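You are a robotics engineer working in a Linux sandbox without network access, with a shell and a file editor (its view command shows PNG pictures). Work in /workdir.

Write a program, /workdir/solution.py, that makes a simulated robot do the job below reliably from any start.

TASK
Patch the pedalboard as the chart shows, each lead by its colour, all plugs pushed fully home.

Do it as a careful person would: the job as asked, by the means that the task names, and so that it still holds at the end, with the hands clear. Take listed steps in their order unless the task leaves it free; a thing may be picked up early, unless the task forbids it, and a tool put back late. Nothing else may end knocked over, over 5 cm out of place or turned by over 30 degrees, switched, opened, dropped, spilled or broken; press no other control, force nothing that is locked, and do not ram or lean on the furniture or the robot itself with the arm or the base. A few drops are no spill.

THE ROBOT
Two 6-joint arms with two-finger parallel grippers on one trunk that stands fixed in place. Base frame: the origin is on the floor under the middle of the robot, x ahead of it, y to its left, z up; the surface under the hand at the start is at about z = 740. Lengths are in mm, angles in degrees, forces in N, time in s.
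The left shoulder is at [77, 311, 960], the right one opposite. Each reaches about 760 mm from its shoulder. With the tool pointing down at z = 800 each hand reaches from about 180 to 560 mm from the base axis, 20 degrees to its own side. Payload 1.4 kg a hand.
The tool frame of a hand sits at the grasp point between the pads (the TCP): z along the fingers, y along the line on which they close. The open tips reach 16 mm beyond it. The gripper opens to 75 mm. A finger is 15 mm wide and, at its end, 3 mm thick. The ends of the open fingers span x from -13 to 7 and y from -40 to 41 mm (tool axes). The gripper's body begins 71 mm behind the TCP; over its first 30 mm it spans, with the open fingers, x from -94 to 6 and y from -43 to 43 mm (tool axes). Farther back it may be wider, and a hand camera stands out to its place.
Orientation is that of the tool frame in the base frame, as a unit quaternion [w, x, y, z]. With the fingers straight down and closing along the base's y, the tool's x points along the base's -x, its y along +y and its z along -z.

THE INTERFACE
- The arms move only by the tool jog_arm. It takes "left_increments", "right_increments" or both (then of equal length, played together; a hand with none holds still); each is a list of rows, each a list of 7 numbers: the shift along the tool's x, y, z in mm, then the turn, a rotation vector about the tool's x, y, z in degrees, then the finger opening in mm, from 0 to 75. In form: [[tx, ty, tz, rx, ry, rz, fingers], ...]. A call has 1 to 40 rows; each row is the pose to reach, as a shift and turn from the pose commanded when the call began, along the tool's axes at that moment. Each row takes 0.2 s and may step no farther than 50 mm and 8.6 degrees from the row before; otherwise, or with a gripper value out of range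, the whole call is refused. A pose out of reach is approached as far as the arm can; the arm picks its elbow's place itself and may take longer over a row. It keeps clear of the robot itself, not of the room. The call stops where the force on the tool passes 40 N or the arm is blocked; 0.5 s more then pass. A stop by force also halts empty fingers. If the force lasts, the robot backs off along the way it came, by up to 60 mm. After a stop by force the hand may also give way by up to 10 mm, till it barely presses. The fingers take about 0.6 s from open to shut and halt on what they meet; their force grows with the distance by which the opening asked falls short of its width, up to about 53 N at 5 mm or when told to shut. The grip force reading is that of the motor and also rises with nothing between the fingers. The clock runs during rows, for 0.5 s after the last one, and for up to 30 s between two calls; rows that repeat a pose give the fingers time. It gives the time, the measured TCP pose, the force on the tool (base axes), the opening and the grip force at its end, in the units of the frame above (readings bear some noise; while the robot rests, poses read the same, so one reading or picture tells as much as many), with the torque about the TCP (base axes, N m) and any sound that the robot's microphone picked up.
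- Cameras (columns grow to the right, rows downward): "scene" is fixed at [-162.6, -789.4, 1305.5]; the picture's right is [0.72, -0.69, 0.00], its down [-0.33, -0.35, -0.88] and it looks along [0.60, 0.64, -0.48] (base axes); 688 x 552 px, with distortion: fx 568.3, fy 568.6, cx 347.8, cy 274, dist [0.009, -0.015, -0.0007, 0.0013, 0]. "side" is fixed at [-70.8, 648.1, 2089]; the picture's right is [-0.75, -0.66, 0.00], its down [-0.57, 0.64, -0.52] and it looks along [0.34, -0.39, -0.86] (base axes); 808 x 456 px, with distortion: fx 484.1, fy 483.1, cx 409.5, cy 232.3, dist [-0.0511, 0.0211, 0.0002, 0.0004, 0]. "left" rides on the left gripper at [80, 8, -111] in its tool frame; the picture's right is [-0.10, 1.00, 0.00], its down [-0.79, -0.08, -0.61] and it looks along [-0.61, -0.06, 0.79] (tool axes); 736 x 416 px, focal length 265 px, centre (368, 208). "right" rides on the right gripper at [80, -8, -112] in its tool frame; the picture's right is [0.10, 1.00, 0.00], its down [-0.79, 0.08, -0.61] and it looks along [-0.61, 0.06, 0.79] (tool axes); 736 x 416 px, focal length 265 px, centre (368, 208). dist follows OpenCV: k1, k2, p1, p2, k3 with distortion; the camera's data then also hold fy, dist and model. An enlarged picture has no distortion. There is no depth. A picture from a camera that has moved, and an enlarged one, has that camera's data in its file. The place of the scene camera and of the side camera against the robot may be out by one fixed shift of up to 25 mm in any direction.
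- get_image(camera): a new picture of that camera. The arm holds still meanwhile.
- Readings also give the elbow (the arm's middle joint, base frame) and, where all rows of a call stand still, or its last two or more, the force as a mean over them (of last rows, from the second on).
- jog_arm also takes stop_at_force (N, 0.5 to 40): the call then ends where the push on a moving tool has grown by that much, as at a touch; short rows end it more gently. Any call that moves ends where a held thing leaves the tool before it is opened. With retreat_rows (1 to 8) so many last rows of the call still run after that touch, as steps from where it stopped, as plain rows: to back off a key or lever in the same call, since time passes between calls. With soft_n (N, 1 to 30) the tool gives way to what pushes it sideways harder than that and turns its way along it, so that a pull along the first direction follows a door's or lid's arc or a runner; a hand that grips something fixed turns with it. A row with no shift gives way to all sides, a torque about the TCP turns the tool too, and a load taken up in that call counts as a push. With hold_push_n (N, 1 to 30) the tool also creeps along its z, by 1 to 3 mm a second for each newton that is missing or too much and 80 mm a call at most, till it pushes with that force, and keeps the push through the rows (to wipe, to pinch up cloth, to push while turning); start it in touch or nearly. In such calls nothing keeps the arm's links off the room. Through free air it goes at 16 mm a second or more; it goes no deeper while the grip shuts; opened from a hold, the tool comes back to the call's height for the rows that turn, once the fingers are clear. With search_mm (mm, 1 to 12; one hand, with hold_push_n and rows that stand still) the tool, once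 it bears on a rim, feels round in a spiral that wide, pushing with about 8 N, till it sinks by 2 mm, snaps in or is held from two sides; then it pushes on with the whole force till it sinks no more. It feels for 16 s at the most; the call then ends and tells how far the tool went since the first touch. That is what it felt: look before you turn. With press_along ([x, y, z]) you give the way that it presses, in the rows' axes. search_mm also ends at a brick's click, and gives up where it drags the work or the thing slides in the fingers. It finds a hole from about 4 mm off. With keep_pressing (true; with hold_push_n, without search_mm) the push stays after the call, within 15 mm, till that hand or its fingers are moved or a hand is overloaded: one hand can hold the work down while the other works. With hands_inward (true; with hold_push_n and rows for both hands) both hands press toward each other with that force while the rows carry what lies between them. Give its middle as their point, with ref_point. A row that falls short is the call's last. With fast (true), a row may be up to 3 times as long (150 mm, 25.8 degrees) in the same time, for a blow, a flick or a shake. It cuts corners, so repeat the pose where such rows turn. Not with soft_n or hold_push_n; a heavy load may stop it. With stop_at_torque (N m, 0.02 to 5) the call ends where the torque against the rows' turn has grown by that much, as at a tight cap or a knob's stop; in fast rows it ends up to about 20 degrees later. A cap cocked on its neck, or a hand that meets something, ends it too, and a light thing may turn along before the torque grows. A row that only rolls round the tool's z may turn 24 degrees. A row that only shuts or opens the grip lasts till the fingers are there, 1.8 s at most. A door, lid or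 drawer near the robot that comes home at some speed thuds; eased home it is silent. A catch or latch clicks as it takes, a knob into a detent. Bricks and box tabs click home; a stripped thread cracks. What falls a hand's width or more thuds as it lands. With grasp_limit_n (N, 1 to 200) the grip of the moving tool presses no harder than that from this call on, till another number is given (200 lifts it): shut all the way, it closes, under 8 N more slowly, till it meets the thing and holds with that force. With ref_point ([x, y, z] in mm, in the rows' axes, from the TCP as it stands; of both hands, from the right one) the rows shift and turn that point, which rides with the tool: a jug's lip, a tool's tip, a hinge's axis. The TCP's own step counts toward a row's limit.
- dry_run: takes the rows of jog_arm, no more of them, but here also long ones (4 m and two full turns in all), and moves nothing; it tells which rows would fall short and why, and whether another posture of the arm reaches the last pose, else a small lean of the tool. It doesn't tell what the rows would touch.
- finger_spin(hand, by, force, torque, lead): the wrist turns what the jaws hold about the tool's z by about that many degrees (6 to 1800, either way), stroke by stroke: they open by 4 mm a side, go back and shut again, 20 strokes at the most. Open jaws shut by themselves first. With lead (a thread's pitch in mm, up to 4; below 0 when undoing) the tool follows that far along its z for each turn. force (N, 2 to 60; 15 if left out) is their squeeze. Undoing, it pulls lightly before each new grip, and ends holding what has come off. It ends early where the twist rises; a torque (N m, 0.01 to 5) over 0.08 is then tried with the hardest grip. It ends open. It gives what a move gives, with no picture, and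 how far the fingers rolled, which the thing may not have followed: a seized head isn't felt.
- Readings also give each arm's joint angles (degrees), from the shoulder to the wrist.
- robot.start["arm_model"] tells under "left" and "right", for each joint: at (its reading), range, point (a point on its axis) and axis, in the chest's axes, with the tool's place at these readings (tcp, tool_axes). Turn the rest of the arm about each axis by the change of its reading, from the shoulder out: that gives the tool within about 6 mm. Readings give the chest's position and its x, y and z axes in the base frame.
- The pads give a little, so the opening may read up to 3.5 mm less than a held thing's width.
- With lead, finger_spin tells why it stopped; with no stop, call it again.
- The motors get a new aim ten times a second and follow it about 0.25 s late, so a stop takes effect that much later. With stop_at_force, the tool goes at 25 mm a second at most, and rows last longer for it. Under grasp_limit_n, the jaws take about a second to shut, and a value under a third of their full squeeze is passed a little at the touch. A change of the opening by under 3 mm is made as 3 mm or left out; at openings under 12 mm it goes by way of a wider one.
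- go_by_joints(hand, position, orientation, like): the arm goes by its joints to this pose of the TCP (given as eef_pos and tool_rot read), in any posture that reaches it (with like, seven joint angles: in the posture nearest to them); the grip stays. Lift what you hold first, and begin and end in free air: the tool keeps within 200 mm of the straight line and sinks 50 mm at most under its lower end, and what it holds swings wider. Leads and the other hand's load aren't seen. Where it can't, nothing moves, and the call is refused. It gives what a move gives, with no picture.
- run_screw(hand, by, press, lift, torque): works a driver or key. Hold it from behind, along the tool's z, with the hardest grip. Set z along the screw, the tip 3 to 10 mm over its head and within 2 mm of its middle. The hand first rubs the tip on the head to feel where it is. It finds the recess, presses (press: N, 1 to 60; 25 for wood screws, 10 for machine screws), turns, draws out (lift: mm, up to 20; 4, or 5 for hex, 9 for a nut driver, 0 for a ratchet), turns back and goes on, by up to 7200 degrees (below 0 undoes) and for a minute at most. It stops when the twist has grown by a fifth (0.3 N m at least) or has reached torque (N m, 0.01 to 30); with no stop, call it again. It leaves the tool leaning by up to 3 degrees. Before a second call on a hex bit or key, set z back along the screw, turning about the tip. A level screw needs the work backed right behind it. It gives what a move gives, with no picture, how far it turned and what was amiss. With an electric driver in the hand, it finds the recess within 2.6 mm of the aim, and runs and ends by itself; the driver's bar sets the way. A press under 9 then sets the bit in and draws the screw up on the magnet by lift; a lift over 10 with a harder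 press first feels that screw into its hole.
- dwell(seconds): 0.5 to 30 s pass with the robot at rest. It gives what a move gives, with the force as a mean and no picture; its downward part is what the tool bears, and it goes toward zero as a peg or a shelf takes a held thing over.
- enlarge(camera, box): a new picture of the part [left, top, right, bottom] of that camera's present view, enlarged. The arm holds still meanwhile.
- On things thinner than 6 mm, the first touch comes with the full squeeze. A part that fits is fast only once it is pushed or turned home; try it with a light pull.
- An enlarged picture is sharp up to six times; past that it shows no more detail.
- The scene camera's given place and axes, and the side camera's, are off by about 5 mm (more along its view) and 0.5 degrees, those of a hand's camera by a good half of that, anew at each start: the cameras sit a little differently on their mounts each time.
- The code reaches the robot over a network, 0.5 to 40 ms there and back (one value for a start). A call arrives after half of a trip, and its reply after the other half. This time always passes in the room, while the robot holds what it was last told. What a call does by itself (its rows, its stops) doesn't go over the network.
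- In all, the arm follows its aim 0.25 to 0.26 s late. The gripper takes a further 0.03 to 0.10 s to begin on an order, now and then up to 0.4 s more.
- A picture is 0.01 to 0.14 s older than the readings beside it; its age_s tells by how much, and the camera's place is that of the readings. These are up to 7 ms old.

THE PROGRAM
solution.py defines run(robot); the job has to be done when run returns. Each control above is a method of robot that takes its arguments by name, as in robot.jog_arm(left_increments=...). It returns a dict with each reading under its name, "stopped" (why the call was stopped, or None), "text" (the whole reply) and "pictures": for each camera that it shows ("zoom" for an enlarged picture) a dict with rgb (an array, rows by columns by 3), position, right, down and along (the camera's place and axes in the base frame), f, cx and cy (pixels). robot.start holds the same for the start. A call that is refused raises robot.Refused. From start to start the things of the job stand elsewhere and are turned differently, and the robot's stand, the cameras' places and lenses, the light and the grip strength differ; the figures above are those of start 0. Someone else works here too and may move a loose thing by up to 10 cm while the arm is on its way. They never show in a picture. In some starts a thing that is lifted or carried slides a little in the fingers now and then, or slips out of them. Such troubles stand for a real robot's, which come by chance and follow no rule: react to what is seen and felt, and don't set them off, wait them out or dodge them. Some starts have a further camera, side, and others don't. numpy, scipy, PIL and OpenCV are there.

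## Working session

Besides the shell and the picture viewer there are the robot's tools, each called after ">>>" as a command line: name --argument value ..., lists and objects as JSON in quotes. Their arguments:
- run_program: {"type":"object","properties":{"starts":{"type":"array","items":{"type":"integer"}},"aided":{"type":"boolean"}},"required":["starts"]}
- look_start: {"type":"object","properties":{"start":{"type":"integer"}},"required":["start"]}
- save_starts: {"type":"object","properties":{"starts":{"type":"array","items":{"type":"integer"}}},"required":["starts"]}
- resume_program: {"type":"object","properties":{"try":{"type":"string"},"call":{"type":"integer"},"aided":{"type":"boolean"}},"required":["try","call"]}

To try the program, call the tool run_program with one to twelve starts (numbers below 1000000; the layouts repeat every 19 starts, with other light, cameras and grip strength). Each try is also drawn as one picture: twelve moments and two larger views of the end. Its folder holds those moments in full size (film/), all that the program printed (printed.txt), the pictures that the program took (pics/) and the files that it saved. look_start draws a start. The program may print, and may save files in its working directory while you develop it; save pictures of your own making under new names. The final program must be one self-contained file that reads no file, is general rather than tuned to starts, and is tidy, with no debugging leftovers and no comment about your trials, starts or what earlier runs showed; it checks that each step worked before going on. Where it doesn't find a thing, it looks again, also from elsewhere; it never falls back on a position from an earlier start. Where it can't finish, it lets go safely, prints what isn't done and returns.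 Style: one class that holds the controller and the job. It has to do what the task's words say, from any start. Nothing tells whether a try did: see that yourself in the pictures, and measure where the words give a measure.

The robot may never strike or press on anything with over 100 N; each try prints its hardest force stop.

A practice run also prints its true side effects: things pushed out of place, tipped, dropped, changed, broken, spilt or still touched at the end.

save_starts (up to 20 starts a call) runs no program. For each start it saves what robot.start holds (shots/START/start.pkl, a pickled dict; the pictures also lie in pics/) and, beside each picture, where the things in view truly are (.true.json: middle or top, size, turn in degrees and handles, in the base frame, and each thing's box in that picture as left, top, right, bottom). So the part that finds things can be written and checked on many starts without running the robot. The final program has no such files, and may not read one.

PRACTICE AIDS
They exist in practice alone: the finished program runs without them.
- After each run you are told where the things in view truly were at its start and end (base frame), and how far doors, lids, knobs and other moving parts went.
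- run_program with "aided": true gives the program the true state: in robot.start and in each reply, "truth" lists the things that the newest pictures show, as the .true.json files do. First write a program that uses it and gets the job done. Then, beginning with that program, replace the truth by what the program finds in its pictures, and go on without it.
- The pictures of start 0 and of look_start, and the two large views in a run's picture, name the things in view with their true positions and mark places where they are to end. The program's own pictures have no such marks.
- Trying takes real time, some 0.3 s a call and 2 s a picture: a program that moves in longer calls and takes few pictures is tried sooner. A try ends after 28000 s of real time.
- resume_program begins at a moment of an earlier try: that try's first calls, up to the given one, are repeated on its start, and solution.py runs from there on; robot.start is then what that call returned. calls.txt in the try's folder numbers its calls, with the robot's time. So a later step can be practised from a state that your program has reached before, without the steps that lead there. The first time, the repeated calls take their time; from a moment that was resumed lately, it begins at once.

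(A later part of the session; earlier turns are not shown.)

```bash
cd /workdir && ls && wc -l src/*.py && cat src/d_const.py && cat dev/build.sh && cat tmp/full.py
```

```text
__pycache__
dev
pics
runs
shots
solution.py
src
start0
tmp
  129 src/a_geom.py
  192 src/b_board.py
  155 src/c_plug.py
   76 src/d_const.py
  290 src/e_class.py
  648 src/f_job.py
 1490 total


# ---------------------------------------------------------------- the robot and the room

DRIFT = 0.35  # degrees by which a joint's offset wanders with the posture
STIFFNESS = np.radians([80, 80, 80, 11, 10, 10])  # N m per degree
FLEX = 0.4  # mm per N by which the tool bends back unseen by the readings
HOLD_FORCE = 32.0
SHAKE = np.array([[1, 1, -1, 1, 1, 1], [-1, 1, 1, -1, 1, -1], [-1, -1, 1, -1, -1, -1], [1, -1, -1, 1, -1, 1]])
FINGERTIPS = np.array([3.0, 0, 16])
FINGER = np.array([[7, 0, 16], [7, 3, 16], [-2, 0, 16], [-2, 3, 16], [7, 0, -60], [7, 22, -60], [7, 8, -12],
                   [-74, 0, -60], [-74, 36, -60], [7, 25, -45.0]])
PALM = np.array([[x, y, z] for x in (8, -94) for y in (-66, 66) for z in (-61, -110.0)])
# Points on one finger's surface, from the pad's plane outward.
FINGER_SKIN = np.array([(x, side * thick, z) for z, thick in ((16, 3), (10, 4), (2, 6), (-12, 8), (-28, 16), (-45, 25), (-60, 36))
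                        for x in np.linspace(7, -2 - 0.95 * (16 - z), 7) for side in (0, 1)])
# What stands on and behind the board, in its frame: least x and y, greatest x and y, top.
BLOCKS = [(-54, -189, 54, 189, 75), (-44, -185, 45, 185, 92), (-56, -215, 56, 215, 29), (-100, -240, 70, 240, 9),
          (120, -320, 400, 320, 300)]
# The part of the table on which leads are mapped.
CELL, CORNER = 2.5, np.array([160.0, -760.0])
GROUND = np.stack(np.broadcast_arrays(*np.ix_(np.arange(160, 780, CELL), np.arange(-760, 760, CELL)), TABLE + 4), -1)


def rows_for(arm, orders):
    """Rows of one call that take the tool from the arm's present order through as many of these as they can."""
    place, axes = forward(arm, arm.order)
    rows = []
    for order in orders:
        there, there_axes = forward(arm, order)
        spin = turn_of(axes.T @ there_axes)
        if np.linalg.norm(spin) > 120:
            break
        rows.append([float(v) for v in np.r_[(there - place) @ axes, spin, arm.opening]])
    return rows


def row_count(arm, start, stop, pace):
    (a, a_axes), (b, b_axes) = forward(arm, start), forward(arm, stop)
    return int(max(np.linalg.norm(b - a) / pace, np.linalg.norm(turn_of(a_axes.T @ b_axes)) / min(7.5, pace / 2))) + 1


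def yield_of(arm, q, point, force):
    """The angles by which the joints give way when a point of the tool presses with a force."""
    _, axes, jac = forward(arm, q, True)
    return (np.degrees(jac[:3]).T @ force + jac[3:].T @ np.cross(axes @ point, force)) / 1000 / STIFFNESS


def off_stand(eye):
    """How far a hand's camera is outside the space that it must leave round the robot's stand."""
    return max(eye[0] - 191, eye[2] - 866, abs(eye[1]) - 478)


def fingertip(view, guess):
    """The pixel of a dark fingertip near a guess, or None where it does not stand out."""
    scale = view.f / 145
    size = int(9 * scale)
    left, top = np.maximum(np.round(guess - size).astype(int), 0)
    patch = cv2.GaussianBlur(view.rgb[top:top + 2 * size, left:left + 2 * size].max(2), (0, 0), 0.8)
    behind, dark = np.median(patch[:size // 2]), np.percentile(patch[-size // 3:], 8)
    count, labels = cv2.connectedComponents((patch < (behind + dark) / 2).astype(np.uint8))
    if count < 2 or behind < 1.4 * dark + 15:
        return None
    finger = labels == 1 + np.bincount(labels[-1], minlength=count)[1:].argmax()
    row = np.argmax(finger.sum(1) > 1.6 * scale)
    across = np.flatnonzero(finger[min(int(row + 1.5 * scale), len(finger) - 1)])
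    if row == 0 or not 2.5 < len(across) / scale < 7.5:
        return None
    return np.array([left + across.mean(), top + row - 0.5])


def view_of(picture):
    axes = Rotation.from_matrix(np.array([picture[name] for name in ("right", "down", "along")]).T).as_matrix()
    return Record(rgb=picture["rgb"].astype(np.float32), place=np.array(picture["position"], float), axes=axes,
                  f=picture["f"], centre=np.array([picture["cx"], picture["cy"]]) - 0.5)

#!/bin/bash
# build.sh [experiment file]
cd /workdir
cat src/*.py > dev/sol.py
if [ -n "$1" ]; then cat dev/sol.py dev/dbg.py "$1" > solution.py; else cp dev/sol.py solution.py; fi
python3 -m py_compile solution.py
def run(robot):
    d=Debug(robot)
    try: d.run()
    finally: d.save()
```

```bash
cd /workdir && cat src/e_class.py
```

```text
class Patcher:
    """The controller of both arms, and the job."""

    def __init__(self, robot):
        self.robot = robot
        self.reading = dict(robot.start)
        self.arms = {hand: self.describe_arm(hand, 18 * n) for n, hand in enumerate(HANDS)}
        # One filter holds, for each arm, the joints' offsets, their drift with posture and their play,
        # and then the board's x, y, z and yaw.
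        self.state = np.r_[np.tile(np.r_[np.zeros(12), np.full(6, 0.13)], 2), 0, 0, TABLE, 0]
        spread = np.r_[1.2, 1.5, 1.5, 3, 2.5, 3, np.full(6, DRIFT), np.full(6, 0.08)]
        self.covariance = np.diag(np.r_[spread, spread, 25, 25, 1, 5] ** 2)
        # The two jacks of each colour, the colour in each jack, and how far each plug was seen to stand out.
        self.chart, self.plugged, self.gaps = {}, {}, {}
        self.lying = {colour: np.zeros(GROUND.shape[:2], np.float32) for colour in TINTS}
        self.last_seen, self.setbacks, self.heard = {}, Counter(), ""

    # ------------------------------------------------------------ readings and the true pose

    def describe_arm(self, hand, slot):
        start = self.robot.start
        model, frame = start["arm_model"][hand], np.array(start["chest axes"]).T
        chest = start[hand + "_eef_pos"] - frame @ model["tcp"]
        arm = Record(hand=hand, slot=slot, zero=np.array(model["at"])[JOINTS], limits=np.array(model["range"])[JOINTS],
                     points=np.array(model["point"])[JOINTS] @ frame.T + chest,
                     axes=unit(np.array(model["axis"])[JOINTS] @ frame.T), tcp=frame @ model["tcp"] + chest,
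                     tool=Rotation.from_matrix(frame @ np.array(model["tool_axes"]).T).as_matrix())
        crossing = arm.points[5] + arm.axes[5] * (arm.axes[5] @ (arm.points[4] - arm.points[5]))
        arm.wrist = arm.tool.T @ (arm.tcp - crossing)
        arm.q, arm.order, arm.play = arm.zero.copy(), arm.zero.copy(), np.zeros(6)
        arm.opening = float(np.clip(start[hand + "_gripper_width"], 0, 75))
        arm.friction = np.array([0.4, 1.1, 1.0, 1.8, 1.4, 1.4])
        arm.doubt = np.array([np.diag([0.3 * f, 0.4 * f]) ** 2 for f in arm.friction])
        picture = start["pictures"].get(hand) or self.robot.get_image(camera=hand)["pictures"][hand]
        view = view_of(picture)
        arm.eye, arm.gaze = arm.tool.T @ (view.place - arm.tcp), arm.tool.T @ view.axes
        arm.held, arm.parked = None, False
        arm.lens = Record(f=view.f, centre=view.centre, size=np.array(view.rgb.shape[1::-1]))
        return arm

    def note(self, reply):
        """Takes in the readings of a reply."""
        self.reading.update(reply)
        for hand, arm in self.arms.items():
            q = np.array(self.reading[hand + "_joint angles"])[JOINTS]
            place, _, jac = forward(arm, q, True)
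            miss = self.reading[hand + "_eef_pos"] - place
            q = q + np.linalg.solve(jac[:3].T @ jac[:3] + 9 * np.eye(6), jac[:3].T @ miss)
            travel = np.where(np.abs(q - arm.q) > 0.12, q - arm.q, 0)
            arm.play = np.clip(arm.play + travel / 0.25, -1, 1)
            keep = np.exp(-np.abs(travel) / 60 - np.abs(travel).sum() / 400)
            drift = np.arange(6, 12) + arm.slot
            self.state[drift] *= keep
            self.covariance[drift] *= keep[:, None]
            self.covariance[:, drift] *= keep
            self.covariance[drift, drift] += (1 - keep ** 2) * DRIFT ** 2
            arm.q = q
        return reply

    def joint_error(self, arm, state=None, play=None):
        offset, drift, slack = (self.state if state is None else state)[arm.slot:arm.slot + 18].reshape(3, 6)
        return offset + drift - slack * (arm.play if play is None else play)

    def pose(self, arm, state=None):
        """The best estimate of where the tool truly is."""
        return forward(arm, arm.q + self.joint_error(arm, state))

    def board_frame(self, state=None):
        x, y, z, yaw = (self.state if state is None else state)[-4:]
        return np.array([x, y, z]), turn([0, 0, yaw])

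    def width(self, arm):
        return self.reading[arm.hand + "_gripper_width"]

    def force(self, arm):
        return np.array(self.reading[arm.hand + "_contact_force"])

    # ------------------------------------------------------------ looking

    def in_tool(self, arm, view=None):
        """A view of this hand's camera, in the tool's frame."""
        return placed(view or arm.lens, arm.eye, arm.gaze)

    def in_world(self, arm, view=None, state=None):
        place, axes = self.pose(arm, state)
        return placed(view or arm.lens, place + axes @ arm.eye, axes @ arm.gaze)

    def in_board(self, arm, view=None, state=None):
        origin, axes = self.board_frame(state)
        view = self.in_world(arm, view, state)
        return placed(view, (view.place - origin) @ axes, axes.T @ view.axes)

    def look(self, arm, middle=None, zoom=1.0):
        """A new picture of the hand's camera, whole or enlarged about a pixel."""
        if middle is None:
            picture = self.robot.get_image(camera=arm.hand)["pictures"][arm.hand]
        else:
            half = arm.lens.size / zoom / 2
            middle = np.clip(middle, half, arm.lens.size - half)
            box = [int(round(edge)) for edge in np.r_[middle - half, middle + half]]
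            picture = self.robot.enlarge(camera=arm.hand, box=box)["pictures"]["zoom"]
        return self.in_world(arm, view_of(picture))

    def look_at(self, arm, place, span):
        """An enlarged picture that shows about span mm from top to bottom round a place."""
        camera = self.in_world(arm)
        zoom = arm.lens.size[1] * ((place - camera.place) @ camera.axes[:, 2]) / camera.f / span
        return self.look(arm, project(camera, place), np.clip(zoom, 1.2, 6))

    def own_fingers(self, arm, view, margin=2.5):
        """Mask of what the gripper hides in a view of its camera."""
        view, half = self.in_tool(arm, view), self.width(arm) / 2
        mask = np.zeros(view.rgb.shape[:2], np.uint8)
        for solid in [(FINGER + [0, half, 0]) * [1, side, 1] for side in (-1, 1)] + [PALM]:
            cv2.fillConvexPoly(mask, cv2.convexHull(np.round(project(view, solid)).astype(np.int32)), 1)
        size = 2 * int(margin * view.f / 140) + 1
        return cv2.dilate(mask, np.ones((size, size), np.uint8))

    def centre_camera(self, arm):
        """Finds the camera's true place on its mount from the two open fingertips."""
        tips = np.array([[6, side * (self.width(arm) / 2 + 2.1), 16] for side in (-1, 1)])
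        view = self.in_tool(arm, self.look(arm, project(self.in_tool(arm), tips).mean(0), 3))
        pixels = [fingertip(view, guess) for guess in project(view, tips)]
        if any(pixel is None for pixel in pixels):
            return False
        fit = least_squares(lambda x: (project(placed(view, view.place + x, view.axes), tips) - pixels).ravel(), np.zeros(3))
        self.trace("centre", shift=fit.x, miss=np.abs(fit.fun).max())
        if np.abs(fit.fun).max() > 3 or np.linalg.norm(fit.x) > 11:
            return False
        arm.eye = arm.eye + fit.x
        return True

    def hidden_board(self, arm, view):
        """Mask of what the gripper, the plugs and the cables hide of the board."""
        mask, maps = self.own_fingers(arm, view), colour_maps(view.rgb)
        if arm.held:
            cover_plug(mask, self.in_tool(arm, view), arm.held)
        for jack, colour in self.plugged.items():
            cover_plug(mask, self.in_board(arm, view), plug_in_jack(jack, colour), COLLAR)
        leads = (sum(maps[colour] for colour in TINTS) > 0.5).astype(np.uint8)
        return mask | cv2.dilate(cv2.erode(leads, np.ones((3, 3), np.uint8)), np.ones((9, 9), np.uint8))

    def sight_board(self, arm, view, loaded=False):
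        """Fits the board in a view and improves the filter with it, unless the arm is bent by a load.

        Returns the view in the board's frame, or None where the board was not recognised.
        """
        seen = self.in_board(arm, view)
        pivot = np.array([-40, np.clip(seen.place[1], -150, 150), 45])
        change = np.zeros((6, len(self.state)))
        for n in np.r_[arm.slot:arm.slot + 18, -4:0]:
            other = self.in_board(arm, view, self.state + 0.01 * np.eye(len(self.state))[n])
            spin = other.axes @ seen.axes.T
            change[:, n] = np.r_[turn_of(spin), other.place - pivot - spin @ (seen.place - pivot)] / 0.01
        before = change @ self.covariance @ change.T + np.diag(np.repeat([1.0, 3.0] if loaded else [0.08, 0.2], 3) ** 2)
        step, after, agree, sought = fit_board(seen, pivot, before, self.hidden_board(arm, view))
        self.trace("board", view=nudged(seen, step, pivot), step=step, agree=agree, sought=sought, sd=np.sqrt(np.diag(after)))
        if agree < max(25, 0.33 * sought):
            return None
        if not loaded:
            gain = self.covariance @ change.T @ np.linalg.inv(before)
            self.state = self.state + gain @ step
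            self.covariance = self.covariance - gain @ (before - after) @ gain.T
        return nudged(seen, step, pivot)

    def doubt_board(self, shift):
        """Allows for the board having slid by about that many mm."""
        self.covariance[-4:, -4:] += np.diag([shift, shift, 0, shift / 4]) ** 2

    # ------------------------------------------------------------ moving

    def send(self, *tracks):
        """Plays, for each arm, a list of joint orders as rows; tells whether they all ran."""
        done, self.heard = 0, ""
        while done < len(tracks[0][1]):
            calls = [rows_for(arm, orders[done:done + 40]) for arm, orders in tracks]
            count = min(len(rows) for rows in calls)
            reply = self.note(self.robot.jog_arm(**{arm.hand + "_increments": rows[:count] for (arm, _), rows in zip(tracks, calls)}))
            self.heard += "".join(line for line in reply["text"].splitlines() if line.startswith("heard"))
            done += count
            for arm, orders in tracks:
                arm.parked, arm.order = False, np.array(arm.q if reply["stopped"] else orders[done - 1])
                arm.doubt[:, 0, 0] += bool(reply["stopped"]) * arm.friction ** 2
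            if reply["stopped"]:
                self.trace("stop", text=reply["stopped"])
                return False
        return True

    def sweep(self, *tracks, pace=45.0):
        """Like send, with as many rows between the orders as the pace needs."""
        keys = [[arm.order] + list(orders) for arm, orders in tracks]
        counts = np.max([[row_count(arm, a, b, pace) for a, b in zip(orders, orders[1:])]
                         for (arm, _), orders in zip(tracks, keys)], 0)
        return self.send(*((arm, np.vstack([np.linspace(a, b, count + 1)[1:] for a, b, count in zip(orders, orders[1:], counts)]))
                           for (arm, _), orders in zip(tracks, keys)))

    def follow(self, arm, path, pace=25.0):
        """Moves through joint readings; each order leads by the joint's friction, which is learnt on the way."""
        start, orders = arm.q.copy(), []
        lead, last = np.clip((arm.order - arm.q) / arm.friction, -1, 1), arm.q
        for q in path:
            lead = np.where(np.abs(q - last) > 0.06, np.sign(q - last), 0.7 * lead)
            orders.append(q + lead * arm.friction)
            before, last = last, q
        if not self.sweep((arm, orders), pace=pace):
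            return False
        self.learn_friction(arm, np.where(np.abs(last - before) > 0.06, lead, 0), arm.q - start, last - arm.q)
        return True

    @staticmethod
    def learn_friction(arm, lead, moved, short):
        """A small filter for each joint: how far the order is out of step, and how wide the friction band is."""
        for n in np.flatnonzero(lead):
            if abs(moved[n]) < 0.08 and short[n] * lead[n] < 0:
                continue
            row = np.array([1, lead[n]])
            doubt = arm.doubt[n] + np.diag([0.03, 0.07]) ** 2 * arm.friction[n] ** 2
            noise = arm.friction[n] * (0.25 if abs(moved[n]) > 4 else 0.1)
            gain = doubt @ row / (row @ doubt @ row + noise ** 2)
            step = gain * np.clip(arm.order[n] - arm.q[n] - lead[n] * arm.friction[n], -4, 4)
            arm.order[n] -= step[0]
            arm.friction[n] = np.clip(arm.friction[n] + step[1], 0.1, 6)
            arm.doubt[n] = doubt - np.outer(gain, row @ doubt)

    def joints_for(self, arm, place, axes, margin=1.0):
        """The joint readings at which the tool truly has that pose, or None."""
        q = inverse(arm, place, axes)
        if q is None:
            return None
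        q = q - self.joint_error(arm, play=0)
        q = q - self.joint_error(arm, play=np.clip(arm.play + (q - arm.q) / 0.4, -1, 1)) + self.joint_error(arm, play=0)
        room = np.minimum(q - arm.limits[:, 0], arm.limits[:, 1] - q) - arm.friction
        read, read_axes = forward(arm, q)
        stand = min(off_stand(place + axes @ arm.eye) + 8, off_stand(read + read_axes @ arm.eye))
        return q if min(room.min(), stand / 2) >= margin else None

    @staticmethod
    def bearing(arm, place):
        return heading(place - arm.points[0])

    def line(self, arm, place, axes, spacing=20.0, start=None):
        """Joint readings along a straight move of the tool that turns the way the wrist allows, or None."""
        here, here_axes = start or self.pose(arm)
        first, last = self.bearing(arm, here), self.bearing(arm, place)
        swing = wrap(yaw_of(axes) - last) - wrap(yaw_of(here_axes) - first) + wrap(last - first)
        rest = turn_of(turn(-swing * UP) @ axes @ here_axes.T)
        count = int(max(np.linalg.norm(place - here) / spacing, (abs(swing) + np.linalg.norm(rest)) / 6)) + 1
        path = [self.joints_for(arm, here + (place - here) * s, turn(swing * s * UP) @ turn(rest * s) @ here_axes, -1.0)
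                for s in np.linspace(0, 1, count + 1)[1:]]
        return None if any(q is None for q in path) else path

    def move(self, arm, place, axes=None, pace=20.0):
        path = self.line(arm, np.asarray(place, float), self.pose(arm)[1] if axes is None else axes, pace * 0.9)
        return path is not None and self.follow(arm, path, pace)

    def settle(self, arm, place, axes, tolerance, loose, point=np.zeros(3), tries=4):
        """Corrects the pose until a point of the tool is within tolerance of its goal, or three times that along loose.

        The last small steps are left to the wrist, whose joints stick less than the arm's.
        """
        goal, weight = place + axes @ point, np.diag([1, 1, 1, 0.4, 0.4, 0.4])
        weight[:3, :3] -= 0.67 * np.outer(loose, loose)
        for attempt in range(tries + 1):
            here, here_axes, jac = forward(arm, arm.q + self.joint_error(arm), True)
            miss = weight @ np.r_[goal - here - here_axes @ point, turn_of(axes @ here_axes.T)]
            if attempt == tries or (np.linalg.norm(miss[:3]) < tolerance and np.linalg.norm(miss[3:]) < 0.7):
                break
            jac[:3] += np.radians(np.cross(jac[3:].T, here_axes @ point)).T
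            jac, cost = weight @ jac, np.array([1, 3, 3, 0.1, 0.1, 0.1])
            step = np.linalg.solve(jac.T @ jac + np.diag(cost), jac.T @ miss)
            cost[:3] += 1e4 * (np.abs(step[:3]) < 0.17)
            if not self.follow(arm, [arm.q + np.linalg.solve(jac.T @ jac + np.diag(cost), jac.T @ miss)], pace=12):
                break
        self.trace("settle", tries=attempt, miss=miss)

    def pressing(self, arm, point, force, advance=np.zeros(3)):
        """The order under which a point of the tool, moved on by advance, presses with a force against the joints' yield."""
        q = arm.q + self.joint_error(arm)
        return arm.q + np.linalg.solve(forward(arm, q, True)[2], np.r_[advance, 0, 0, 0]) + yield_of(arm, q, point, force)

    @staticmethod
    def shaken(arm, order, *sizes):
        """Orders that circle round one order, so that the joints' friction leaves no side load."""
        return [order] + [order + size * arm.friction * signs for size in sizes for signs in SHAKE] + [order]

    def grip(self, arm, opening):
        if opening != arm.opening:
            arm.opening = float(opening)
            self.send((arm, [arm.order] * 3))
```

```bash
cd /workdir && sed -n 1,330p src/f_job.py
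```

```text
    def through(self, arm, poses, spacing=30.0):
        """Joint readings along straight moves through these poses, or None."""
        path, start = [], self.pose(arm)
        for pose in poses:
            leg = self.line(arm, *pose, spacing, start)
            if leg is None:
                return None
            path, start = path + leg, pose
        return path

    def travel(self, arm, place, axes, height=TABLE + 135):
        """Goes up, over and down to a pose; the way bends toward easy reach where it has to."""
        here, here_axes = self.pose(arm)
        place = np.asarray(place, float)
        if np.linalg.norm(place[:2] - here[:2]) < 25:
            height = 0
        for bend in (0, 15, 40, 80):
            over = [self.within_reach(arm, np.r_[spot[:2], max(spot[2], height)], bend) for spot in (here, place)]
            poses = [(over[0], here_axes), (over[1], axes), (place, axes)]
            if bend:
                middle = self.within_reach(arm, (over[0] + over[1]) / 2, 2 * bend)
                poses.insert(1, (middle, tool_axes(self.bearing(arm, middle), 20)))
            path = self.through(arm, poses)
            if path is not None:
                return self.follow(arm, path, 35)
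        self.trace("no way", start=here, stop=place)
        return False

    @staticmethod
    def within_reach(arm, place, step):
        """A place moved by up to step toward the distance from the shoulder at which the arm is freest."""
        out = (place - arm.points[0]) * [1, 1, 0]
        return place + unit(out) * np.clip(330 - np.linalg.norm(out), -step, step)

    def take_turn(self, hand):
        """Parks the other arm at its side, and returns this one."""
        for other in self.arms.values():
            if other.hand != hand and not other.parked:
                self.park(other)
        return self.arms[hand]

    def park(self, arm):
        arm.parked = self.travel(arm, [290, SIDE[arm.hand] * 490, 970], tool_axes(SIDE[arm.hand] * 20, 12))

    # ------------------------------------------------------------ room to work

    def on_board(self, points):
        origin, axes = self.board_frame()
        return (points - origin) @ axes

    def from_board(self, points):
        origin, axes = self.board_frame()
        return origin + np.asarray(points, float) @ axes.T

    def inward(self):
        """The way into the jacks."""
        return toward(self.state[-1])

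    def headroom(self, points, margin):
        """How far the lowest of these points is above the board, the plugs in it and the chart."""
        local = self.on_board(points)[:, None]
        blocks = np.array(BLOCKS + [(-100, JACKS[jack, 1] - 7, -54, JACKS[jack, 1] + 7, 55) for jack in self.plugged])
        over = ((local[..., :2] > blocks[:, :2] - margin) & (local[..., :2] < blocks[:, 2:4] + margin)).all(2)
        return np.where(over, local[..., 2] - blocks[:, 4], 99).min()

    def hand_fits(self, arm, place, axes, opening):
        """Whether the hand can come down to a pose without meeting the board or the table."""
        fingers = np.vstack([(FINGER_SKIN + [0, opening / 2, 0]) * [1, side, 1] for side in (-1, 1)])
        camera = place + axes @ arm.eye - 22 * UP
        return (self.headroom(place + fingers @ axes.T, 1) > -5 and self.headroom(place + PALM @ axes.T, 10) > 10
                and self.headroom(camera[None], 28) > 6 and camera[2] > TABLE + 12)

    def clutter(self, points, colours):
        """The share of these points on the table that have one of these leads lying there."""
        cells = np.clip((points[..., :2] - CORNER) / CELL + 0.5, 0, np.array(GROUND.shape[:2]) - 1).astype(int)
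        return sum(self.lying[colour][cells[..., 0], cells[..., 1]].mean() for colour in colours)

    @staticmethod
    def footprint(place, way, along, aside):
        """A grid of points beside and along a lying plug."""
        side = np.cross(UP, way)
        return np.array([place + s * way + sign * t * side for s in along for t in aside for sign in (-1, 1)])

    # ------------------------------------------------------------ finding things

    def find_board(self, arm):
        """Looks for the board from above, as if it had never been seen."""
        self.grip(arm, 75)
        for x, y in ((420, 100), (390, -20), (420, 230), (330, 100)):
            if not self.travel(arm, [x, SIDE[arm.hand] * y, 950], tool_axes(0, 15)):
                continue
            view = self.look(arm)
            guess, score = guess_board(view, self.own_fingers(arm, view))
            self.trace("guess", guess=guess, score=score)
            if score > 0.3:
                self.state[[-4, -3, -1]] = guess
                self.doubt_board(20)
                if self.sight_board(arm, view):
                    return True
        return False

    def calibrate(self, arm):
        """Learns the camera's place on its mount, and the arm's offsets from views of the board."""
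        side, centred, sighted = SIDE[arm.hand], False, 0
        self.grip(arm, 75)
        for x, y, z, yaw, lean in ((-100, 60, 210, 0, 15), (-170, 210, 140, -5, 5), (-140, 210, 135, -40, 25),
                                   (-140, 60, 135, 20, 28), (-190, 280, 150, 40, 5), (-150, 120, 170, -20, 20)):
            if centred and sighted >= 4:
                break
            place = self.from_board([x, side * y, z])
            axes = tool_axes(side * yaw, lean)
            place = next((spot for spot in (self.within_reach(arm, place, step) for step in (0, 30, 60, 100, 140))
                          if self.joints_for(arm, spot, axes, 3) is not None), None)
            if place is not None and self.travel(arm, place, axes):
                centred = centred or (lean < 10 and self.centre_camera(arm))
                sighted += self.sight_board(arm, self.look(arm)) is not None
        return sighted >= 2

    def survey(self, spot):
        """Looks down on a spot of the table with the nearer hand, and maps the leads there."""
        arm = self.nearer_arm(spot)
        self.take_turn(arm.hand)
        self.grip(arm, 75)
        for step, lean in product((0, 25, 50, 90, 130, 180, 240), (0, 10)):
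            place = self.within_reach(arm, np.r_[spot[:2], TABLE + 160], step)
            axes = tool_axes(0.6 * self.bearing(arm, place), lean)
            if self.joints_for(arm, place, axes, 3) is not None and self.travel(arm, place, axes):
                break
        view = self.look(arm)
        maps, at = colour_maps(view.rgb), project(view, GROUND)
        local = self.on_board(GROUND)
        seen = (inside(view, at) & (sample(self.own_fingers(arm, view), at) == 0)
                & (np.linalg.norm(GROUND - view.place, axis=-1) < 480) & ((local[..., 0] < -56) | (np.abs(local[..., 1]) > 230)))
        for colour, lying in self.lying.items():
            lying[seen] = sample(maps[colour], at)[seen]
        return arm, view, maps

    def nearer_arm(self, spot):
        """The arm at work if it reaches a spot with ease, else the nearer one."""
        return min(self.arms.values(), key=lambda arm: max(np.linalg.norm((spot - arm.points[0])[:2]), 430) + 20 * arm.parked)

    def loose_plugs(self, arm, view, maps, colour):
        """The plugs of a colour that a survey shows lying about."""
        seated = [project(view, self.from_board(plug_in_jack(jack, colour).place))
                  for jack in self.plugged if self.plugged[jack] == colour]
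        return [plug for plug in find_plugs(view, maps, colour) if plug.place[0] > 150
                and all(np.linalg.norm(project(view, plug.place) - pixel) > 14 for pixel in seated)]

    def locate(self, colour, count):
        """Searches the table for the loose plugs of a colour, beginning where that lead was last seen."""
        side = np.sign(JACKS[list(self.chart[colour]), 1].sum())
        stations = [self.from_board([x, y * side, 0]) for x, y in
                    ((-90, 450), (-190, 450), (30, 450), (-170, 230), (-170, 0), (-170, -230), (-130, -450), (30, -450))]
        spots = list(self.last_seen.get(colour, []))
        spots += sorted(stations, key=lambda spot: np.linalg.norm(spot - spots[0])) if spots else stations
        found, over, spare = [], set(), 3
        while spots and len(found) < count and spare:
            arm, view, maps = self.survey(spots.pop(0))
            spare -= bool(found)
            for plug in self.loose_plugs(arm, view, maps, colour):
                if len(found) < count and all(np.linalg.norm(plug.place - other.place) > 22 or other.view is view for other in found):
                    seen = self.examine(arm, plug, 6)
                    if seen is None:
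                        spots.insert(0, plug.place) if len(spots) < 6 else None
                    elif all(np.linalg.norm(seen.place - other.place) > 12 for other in found):
                        seen.view = view
                        found.append(seen)
            if found:
                ground = on_level(view, np.moveaxis(np.indices(view.rgb.shape[:2])[::-1], 0, -1), TABLE)
                near = np.linalg.norm(ground - found[0].place, axis=-1) < 200
                over |= {other for other in TINTS if other != colour and lies_under(maps[colour] * near, maps[other] * near)}
        if found:
            self.last_seen[colour] = [np.mean([plug.place for plug in found], 0)]
        self.trace("located", colour=colour, plugs=[(plug.place.round(), round(heading(plug.way))) for plug in found], over=over)
        return found, over

    def examine(self, arm, plug, doubt):
        """Looks closely at a loose plug that lies within doubt mm of where it was thought to be; or None."""
        view = self.look_at(arm, plug.place, 60 + 2 * doubt)
        maps = colour_maps(view.rgb)
        slopes = np.clip(slope_of(plug.way) + np.array([-12, 0, 12]), -80, 80)
        found = [other for other in find_plugs(view, maps, plug.colour, plug.place[2], slopes)
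                 if np.linalg.norm(other.place - plug.place) < doubt + 10]
        if not found:
            self.trace("examine", found=None)
            return None
        found = min(found, key=lambda other: np.linalg.norm(other.place - plug.place))
        hidden = self.own_fingers(arm, view, 0.5)
        sight, spread = found.place - view.place, [8, 8, 1.5 + np.linalg.norm(found.place - view.place) ** -2 * 6e4, 10, 10]
        found = max((fit_plug(view, found, spread, np.r_[sight * depth, 0, 0], hidden) for depth in (0, -0.05, 0.05)),
                    key=lambda other: other.share)
        self.trace("examine", place=found.place, yaw=heading(found.way), slope=slope_of(found.way), score=found.score,
                   share=found.share, view=view, plug=found)
        return found if found.share > 0.4 else None

    # ------------------------------------------------------------ plugs in the hand

    @staticmethod
    def grasp_pose(plug, sense, lean):
        """The tool's pose that holds a barrel with the pin away from the camera (sense 1) or toward it (-1)."""
        axes = tool_axes(heading(sense * plug.way), lean + slope_of(sense * plug.way))
        hold = np.array([0.08 * lean - 0.5, 0, 8.7 + 0.07 * lean])
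        return plug.place - (4.5 if sense > 0 else 0.0) * plug.way - axes @ hold, axes

    def can_grasp(self, arm, plug, sense, lean, margin=3.0):
        place, axes = self.grasp_pose(plug, sense, lean)
        return (all(self.joints_for(arm, place + rise * UP, axes, margin) is not None for rise in (0, 55))
                and self.hand_fits(arm, place, axes, 30))

    def grasp_cost(self, arm, plug, sense, lean):
        """Grows with the cables where the fingers will close, and with what went wrong with this grasp before."""
        lanes = self.footprint(plug.place, plug.way, range(-14, 9, 2), range(9, 22, 2))
        return (60 * self.clutter(lanes, set(TINTS) - {plug.colour})
                + 4 * self.setbacks[plug.colour, arm.hand, sense, lean, round(heading(plug.way) / 30)]
                + 2 * self.setbacks[plug.colour, tuple(np.round(plug.place[:2] / 30))])

    def pick(self, arm, plug, sense, lean):
        """Takes a loose plug by its barrel and lifts it a little; tells whether it is in the hand."""
        self.take_turn(arm.hand)
        self.setbacks.update([(plug.colour, arm.hand, sense, lean, round(heading(plug.way) / 30)),
                              (plug.colour, tuple(np.round(plug.place[:2] / 30)))])
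        place, axes = self.grasp_pose(plug, sense, lean)
        self.grip(arm, 50)
        if not self.travel(arm, place + 55 * UP, axes):
            return False
        for height, doubt in ((24, 22), (0, 8)):
            plug = self.examine(arm, plug, doubt)
            if plug is None or not self.can_grasp(arm, plug, sense, lean, -1.0):
                return False
            place, axes = self.grasp_pose(plug, sense, lean)
            arm.opening = 30.0
            if not self.move(arm, place + (height + 1) * UP, axes, pace=10):
                return False
            self.settle(arm, place + height * UP, axes, 1.2 if height else 0.8, plug.way)
        plug = self.examine(arm, plug, 4) or plug
        self.settle(arm, *self.grasp_pose(plug, sense, lean), 1.0, plug.way, tries=2)
        self.grip(arm, 0)
        place, axes = self.pose(arm)
        arm.held = Record(colour=plug.colour, place=(plug.place - place) @ axes * [1, 0, 1],
                          way=unit(plug.way @ axes * [1, 0, 1]), up=UP @ axes, sense=sense, origin=plug)
        self.trace("picked", w=self.width(arm), F=self.force(arm), place=arm.held.place, way=arm.held.way, sense=sense, lean=lean)
        if self.holds(arm) and self.move(arm, place + 30 * UP, axes, pace=8) and self.holds(arm):
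            return True
        self.release(arm, 34)
        return False

    def holds(self, arm):
        return arm.held is not None and 11 < self.width(arm) < 15.5

    def check_hold(self, arm, view):
        """Measures in a view how a plug held by its rear sits in the fingers; tells whether it was made out."""
        view, best = self.in_tool(arm, view), None
        for slide, tilt in ((0, 0), (4, 0), (-4, 0), (0, 8), (0, -8), (8, 0), (-8, 0), (0, 16), (0, -16)):
            fit = fit_plug(view, moved(arm.held, np.r_[slide * arm.held.way, 0, tilt]), [2, 0.5, 2, 1, 8], sides=False)
            best = fit if best is None or fit.share > best.share + 0.05 else best
            if best.share > 0.72:
                break
        self.trace("hold", place=best.place, pitch=slope_of(best.way), share=best.share, view=view, plug=best)
        if best.share > 0.5:
            arm.held = best
        return best.share > 0.5

    @staticmethod
    def pose_holding(held, place, way):
        """The tool's pose that gives a held plug this place and way."""
        ahead, mine = held.sense * way, held.sense * held.way
        aside, across = unit(np.cross(UP, ahead)), unit(np.array([0, 1, 0]) - mine * mine[1])
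        axes = np.array([ahead, aside, np.cross(ahead, aside)]).T @ np.array([mine, across, np.cross(mine, across)])
        return place - axes @ held.place, axes

    def nearest_holding(self, arm, place, way):
        """Like pose_holding, but the plug turns less and tilts where the wrist cannot do it; or None."""
        axes = self.pose_holding(arm.held, place, way)[1]
        twist = wrap(yaw_of(axes) - self.bearing(arm, place))
        for less, tilt in sorted(product(np.arange(0, 1, 0.12), (0, 10, 20, 30)), key=lambda pair: 100 * pair[0] + pair[1]):
            eased = turn(-less * twist * UP) @ axes @ turn([0, -tilt, 0])
            if self.joints_for(arm, place - eased @ arm.held.place, eased, 3) is not None:
                return place - eased @ arm.held.place, eased
        return None

    def held_plug(self, arm):
        place, axes = self.pose(arm)
        return Record(colour=arm.held.colour, place=place + axes @ arm.held.place, way=axes @ arm.held.way, up=UP)

    def carry(self, arm, poses, pace=15):
        """Moves the held plug through these poses of the tool; tells whether it got there."""
        path = self.through(arm, poses, 0.9 * pace)
        return path is not None and self.follow(arm, path, pace) and self.holds(arm)

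    def release(self, arm, opening):
        """Opens the fingers and lifts them off the plug."""
        self.grip(arm, opening)
        arm.held = None
        any(self.move(arm, self.within_reach(arm, self.pose(arm)[0] + 50 * UP, step), pace=10) for step in (0, 10, 25))

    def set_down(self, arm, place, way):
        """Puts the held plug on the table."""
        if self.holds(arm):
            height = max(self.held_plug(arm).place[2], place[2] + 30)
            self.carry(arm, [self.pose_holding(arm.held, np.r_[place[:2], z], way) for z in (height, place[2] + 1)])
        self.last_seen[arm.held.colour] = [self.held_plug(arm).place]
        self.release(arm, 40)

    # ------------------------------------------------------------ laying leads ready

    def restage(self, plugs, jacks):
        """Moves a lead so that its plugs can be taken from behind."""
        options = []
        for plug, arm, sense, lean in product(plugs, self.arms.values(), (-1, 1), (20, 30, 10, 40)):
            if self.can_grasp(arm, plug, sense, lean):
                others = [other.place for other in plugs if other is not plug]
                curl = np.sign(np.cross(plug.way, others[0] - plug.place)[2]) if others else SIDE[arm.hand]
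                cost = (self.grasp_cost(arm, plug, sense, lean) + abs(lean - 22) / 15 + 1.5 * (curl != SIDE[arm.hand])
                        + np.linalg.norm((plug.place - arm.points[0])[:2]) / 150)
                options.append((cost, arm, plug, sense, lean, curl))
        if not options:
            return False
        _, arm, plug, sense, lean, curl = min(options, key=lambda option: option[0])
        if self.pick(arm, plug, sense, lean):
            if len(jacks) == 2:
                self.lay_lead(arm, curl)
            else:
                self.set_down(arm, *self.staging_spot(arm, jacks[0]))
        return True

    def lay_lead(self, arm, curl):
        """Lifts the whole lead and lays it across in front of the board, where its own bend turns both pins to the board.

        Curl is 1 if the cable bends round to the left of the held plug, and -1 if to the right.
```

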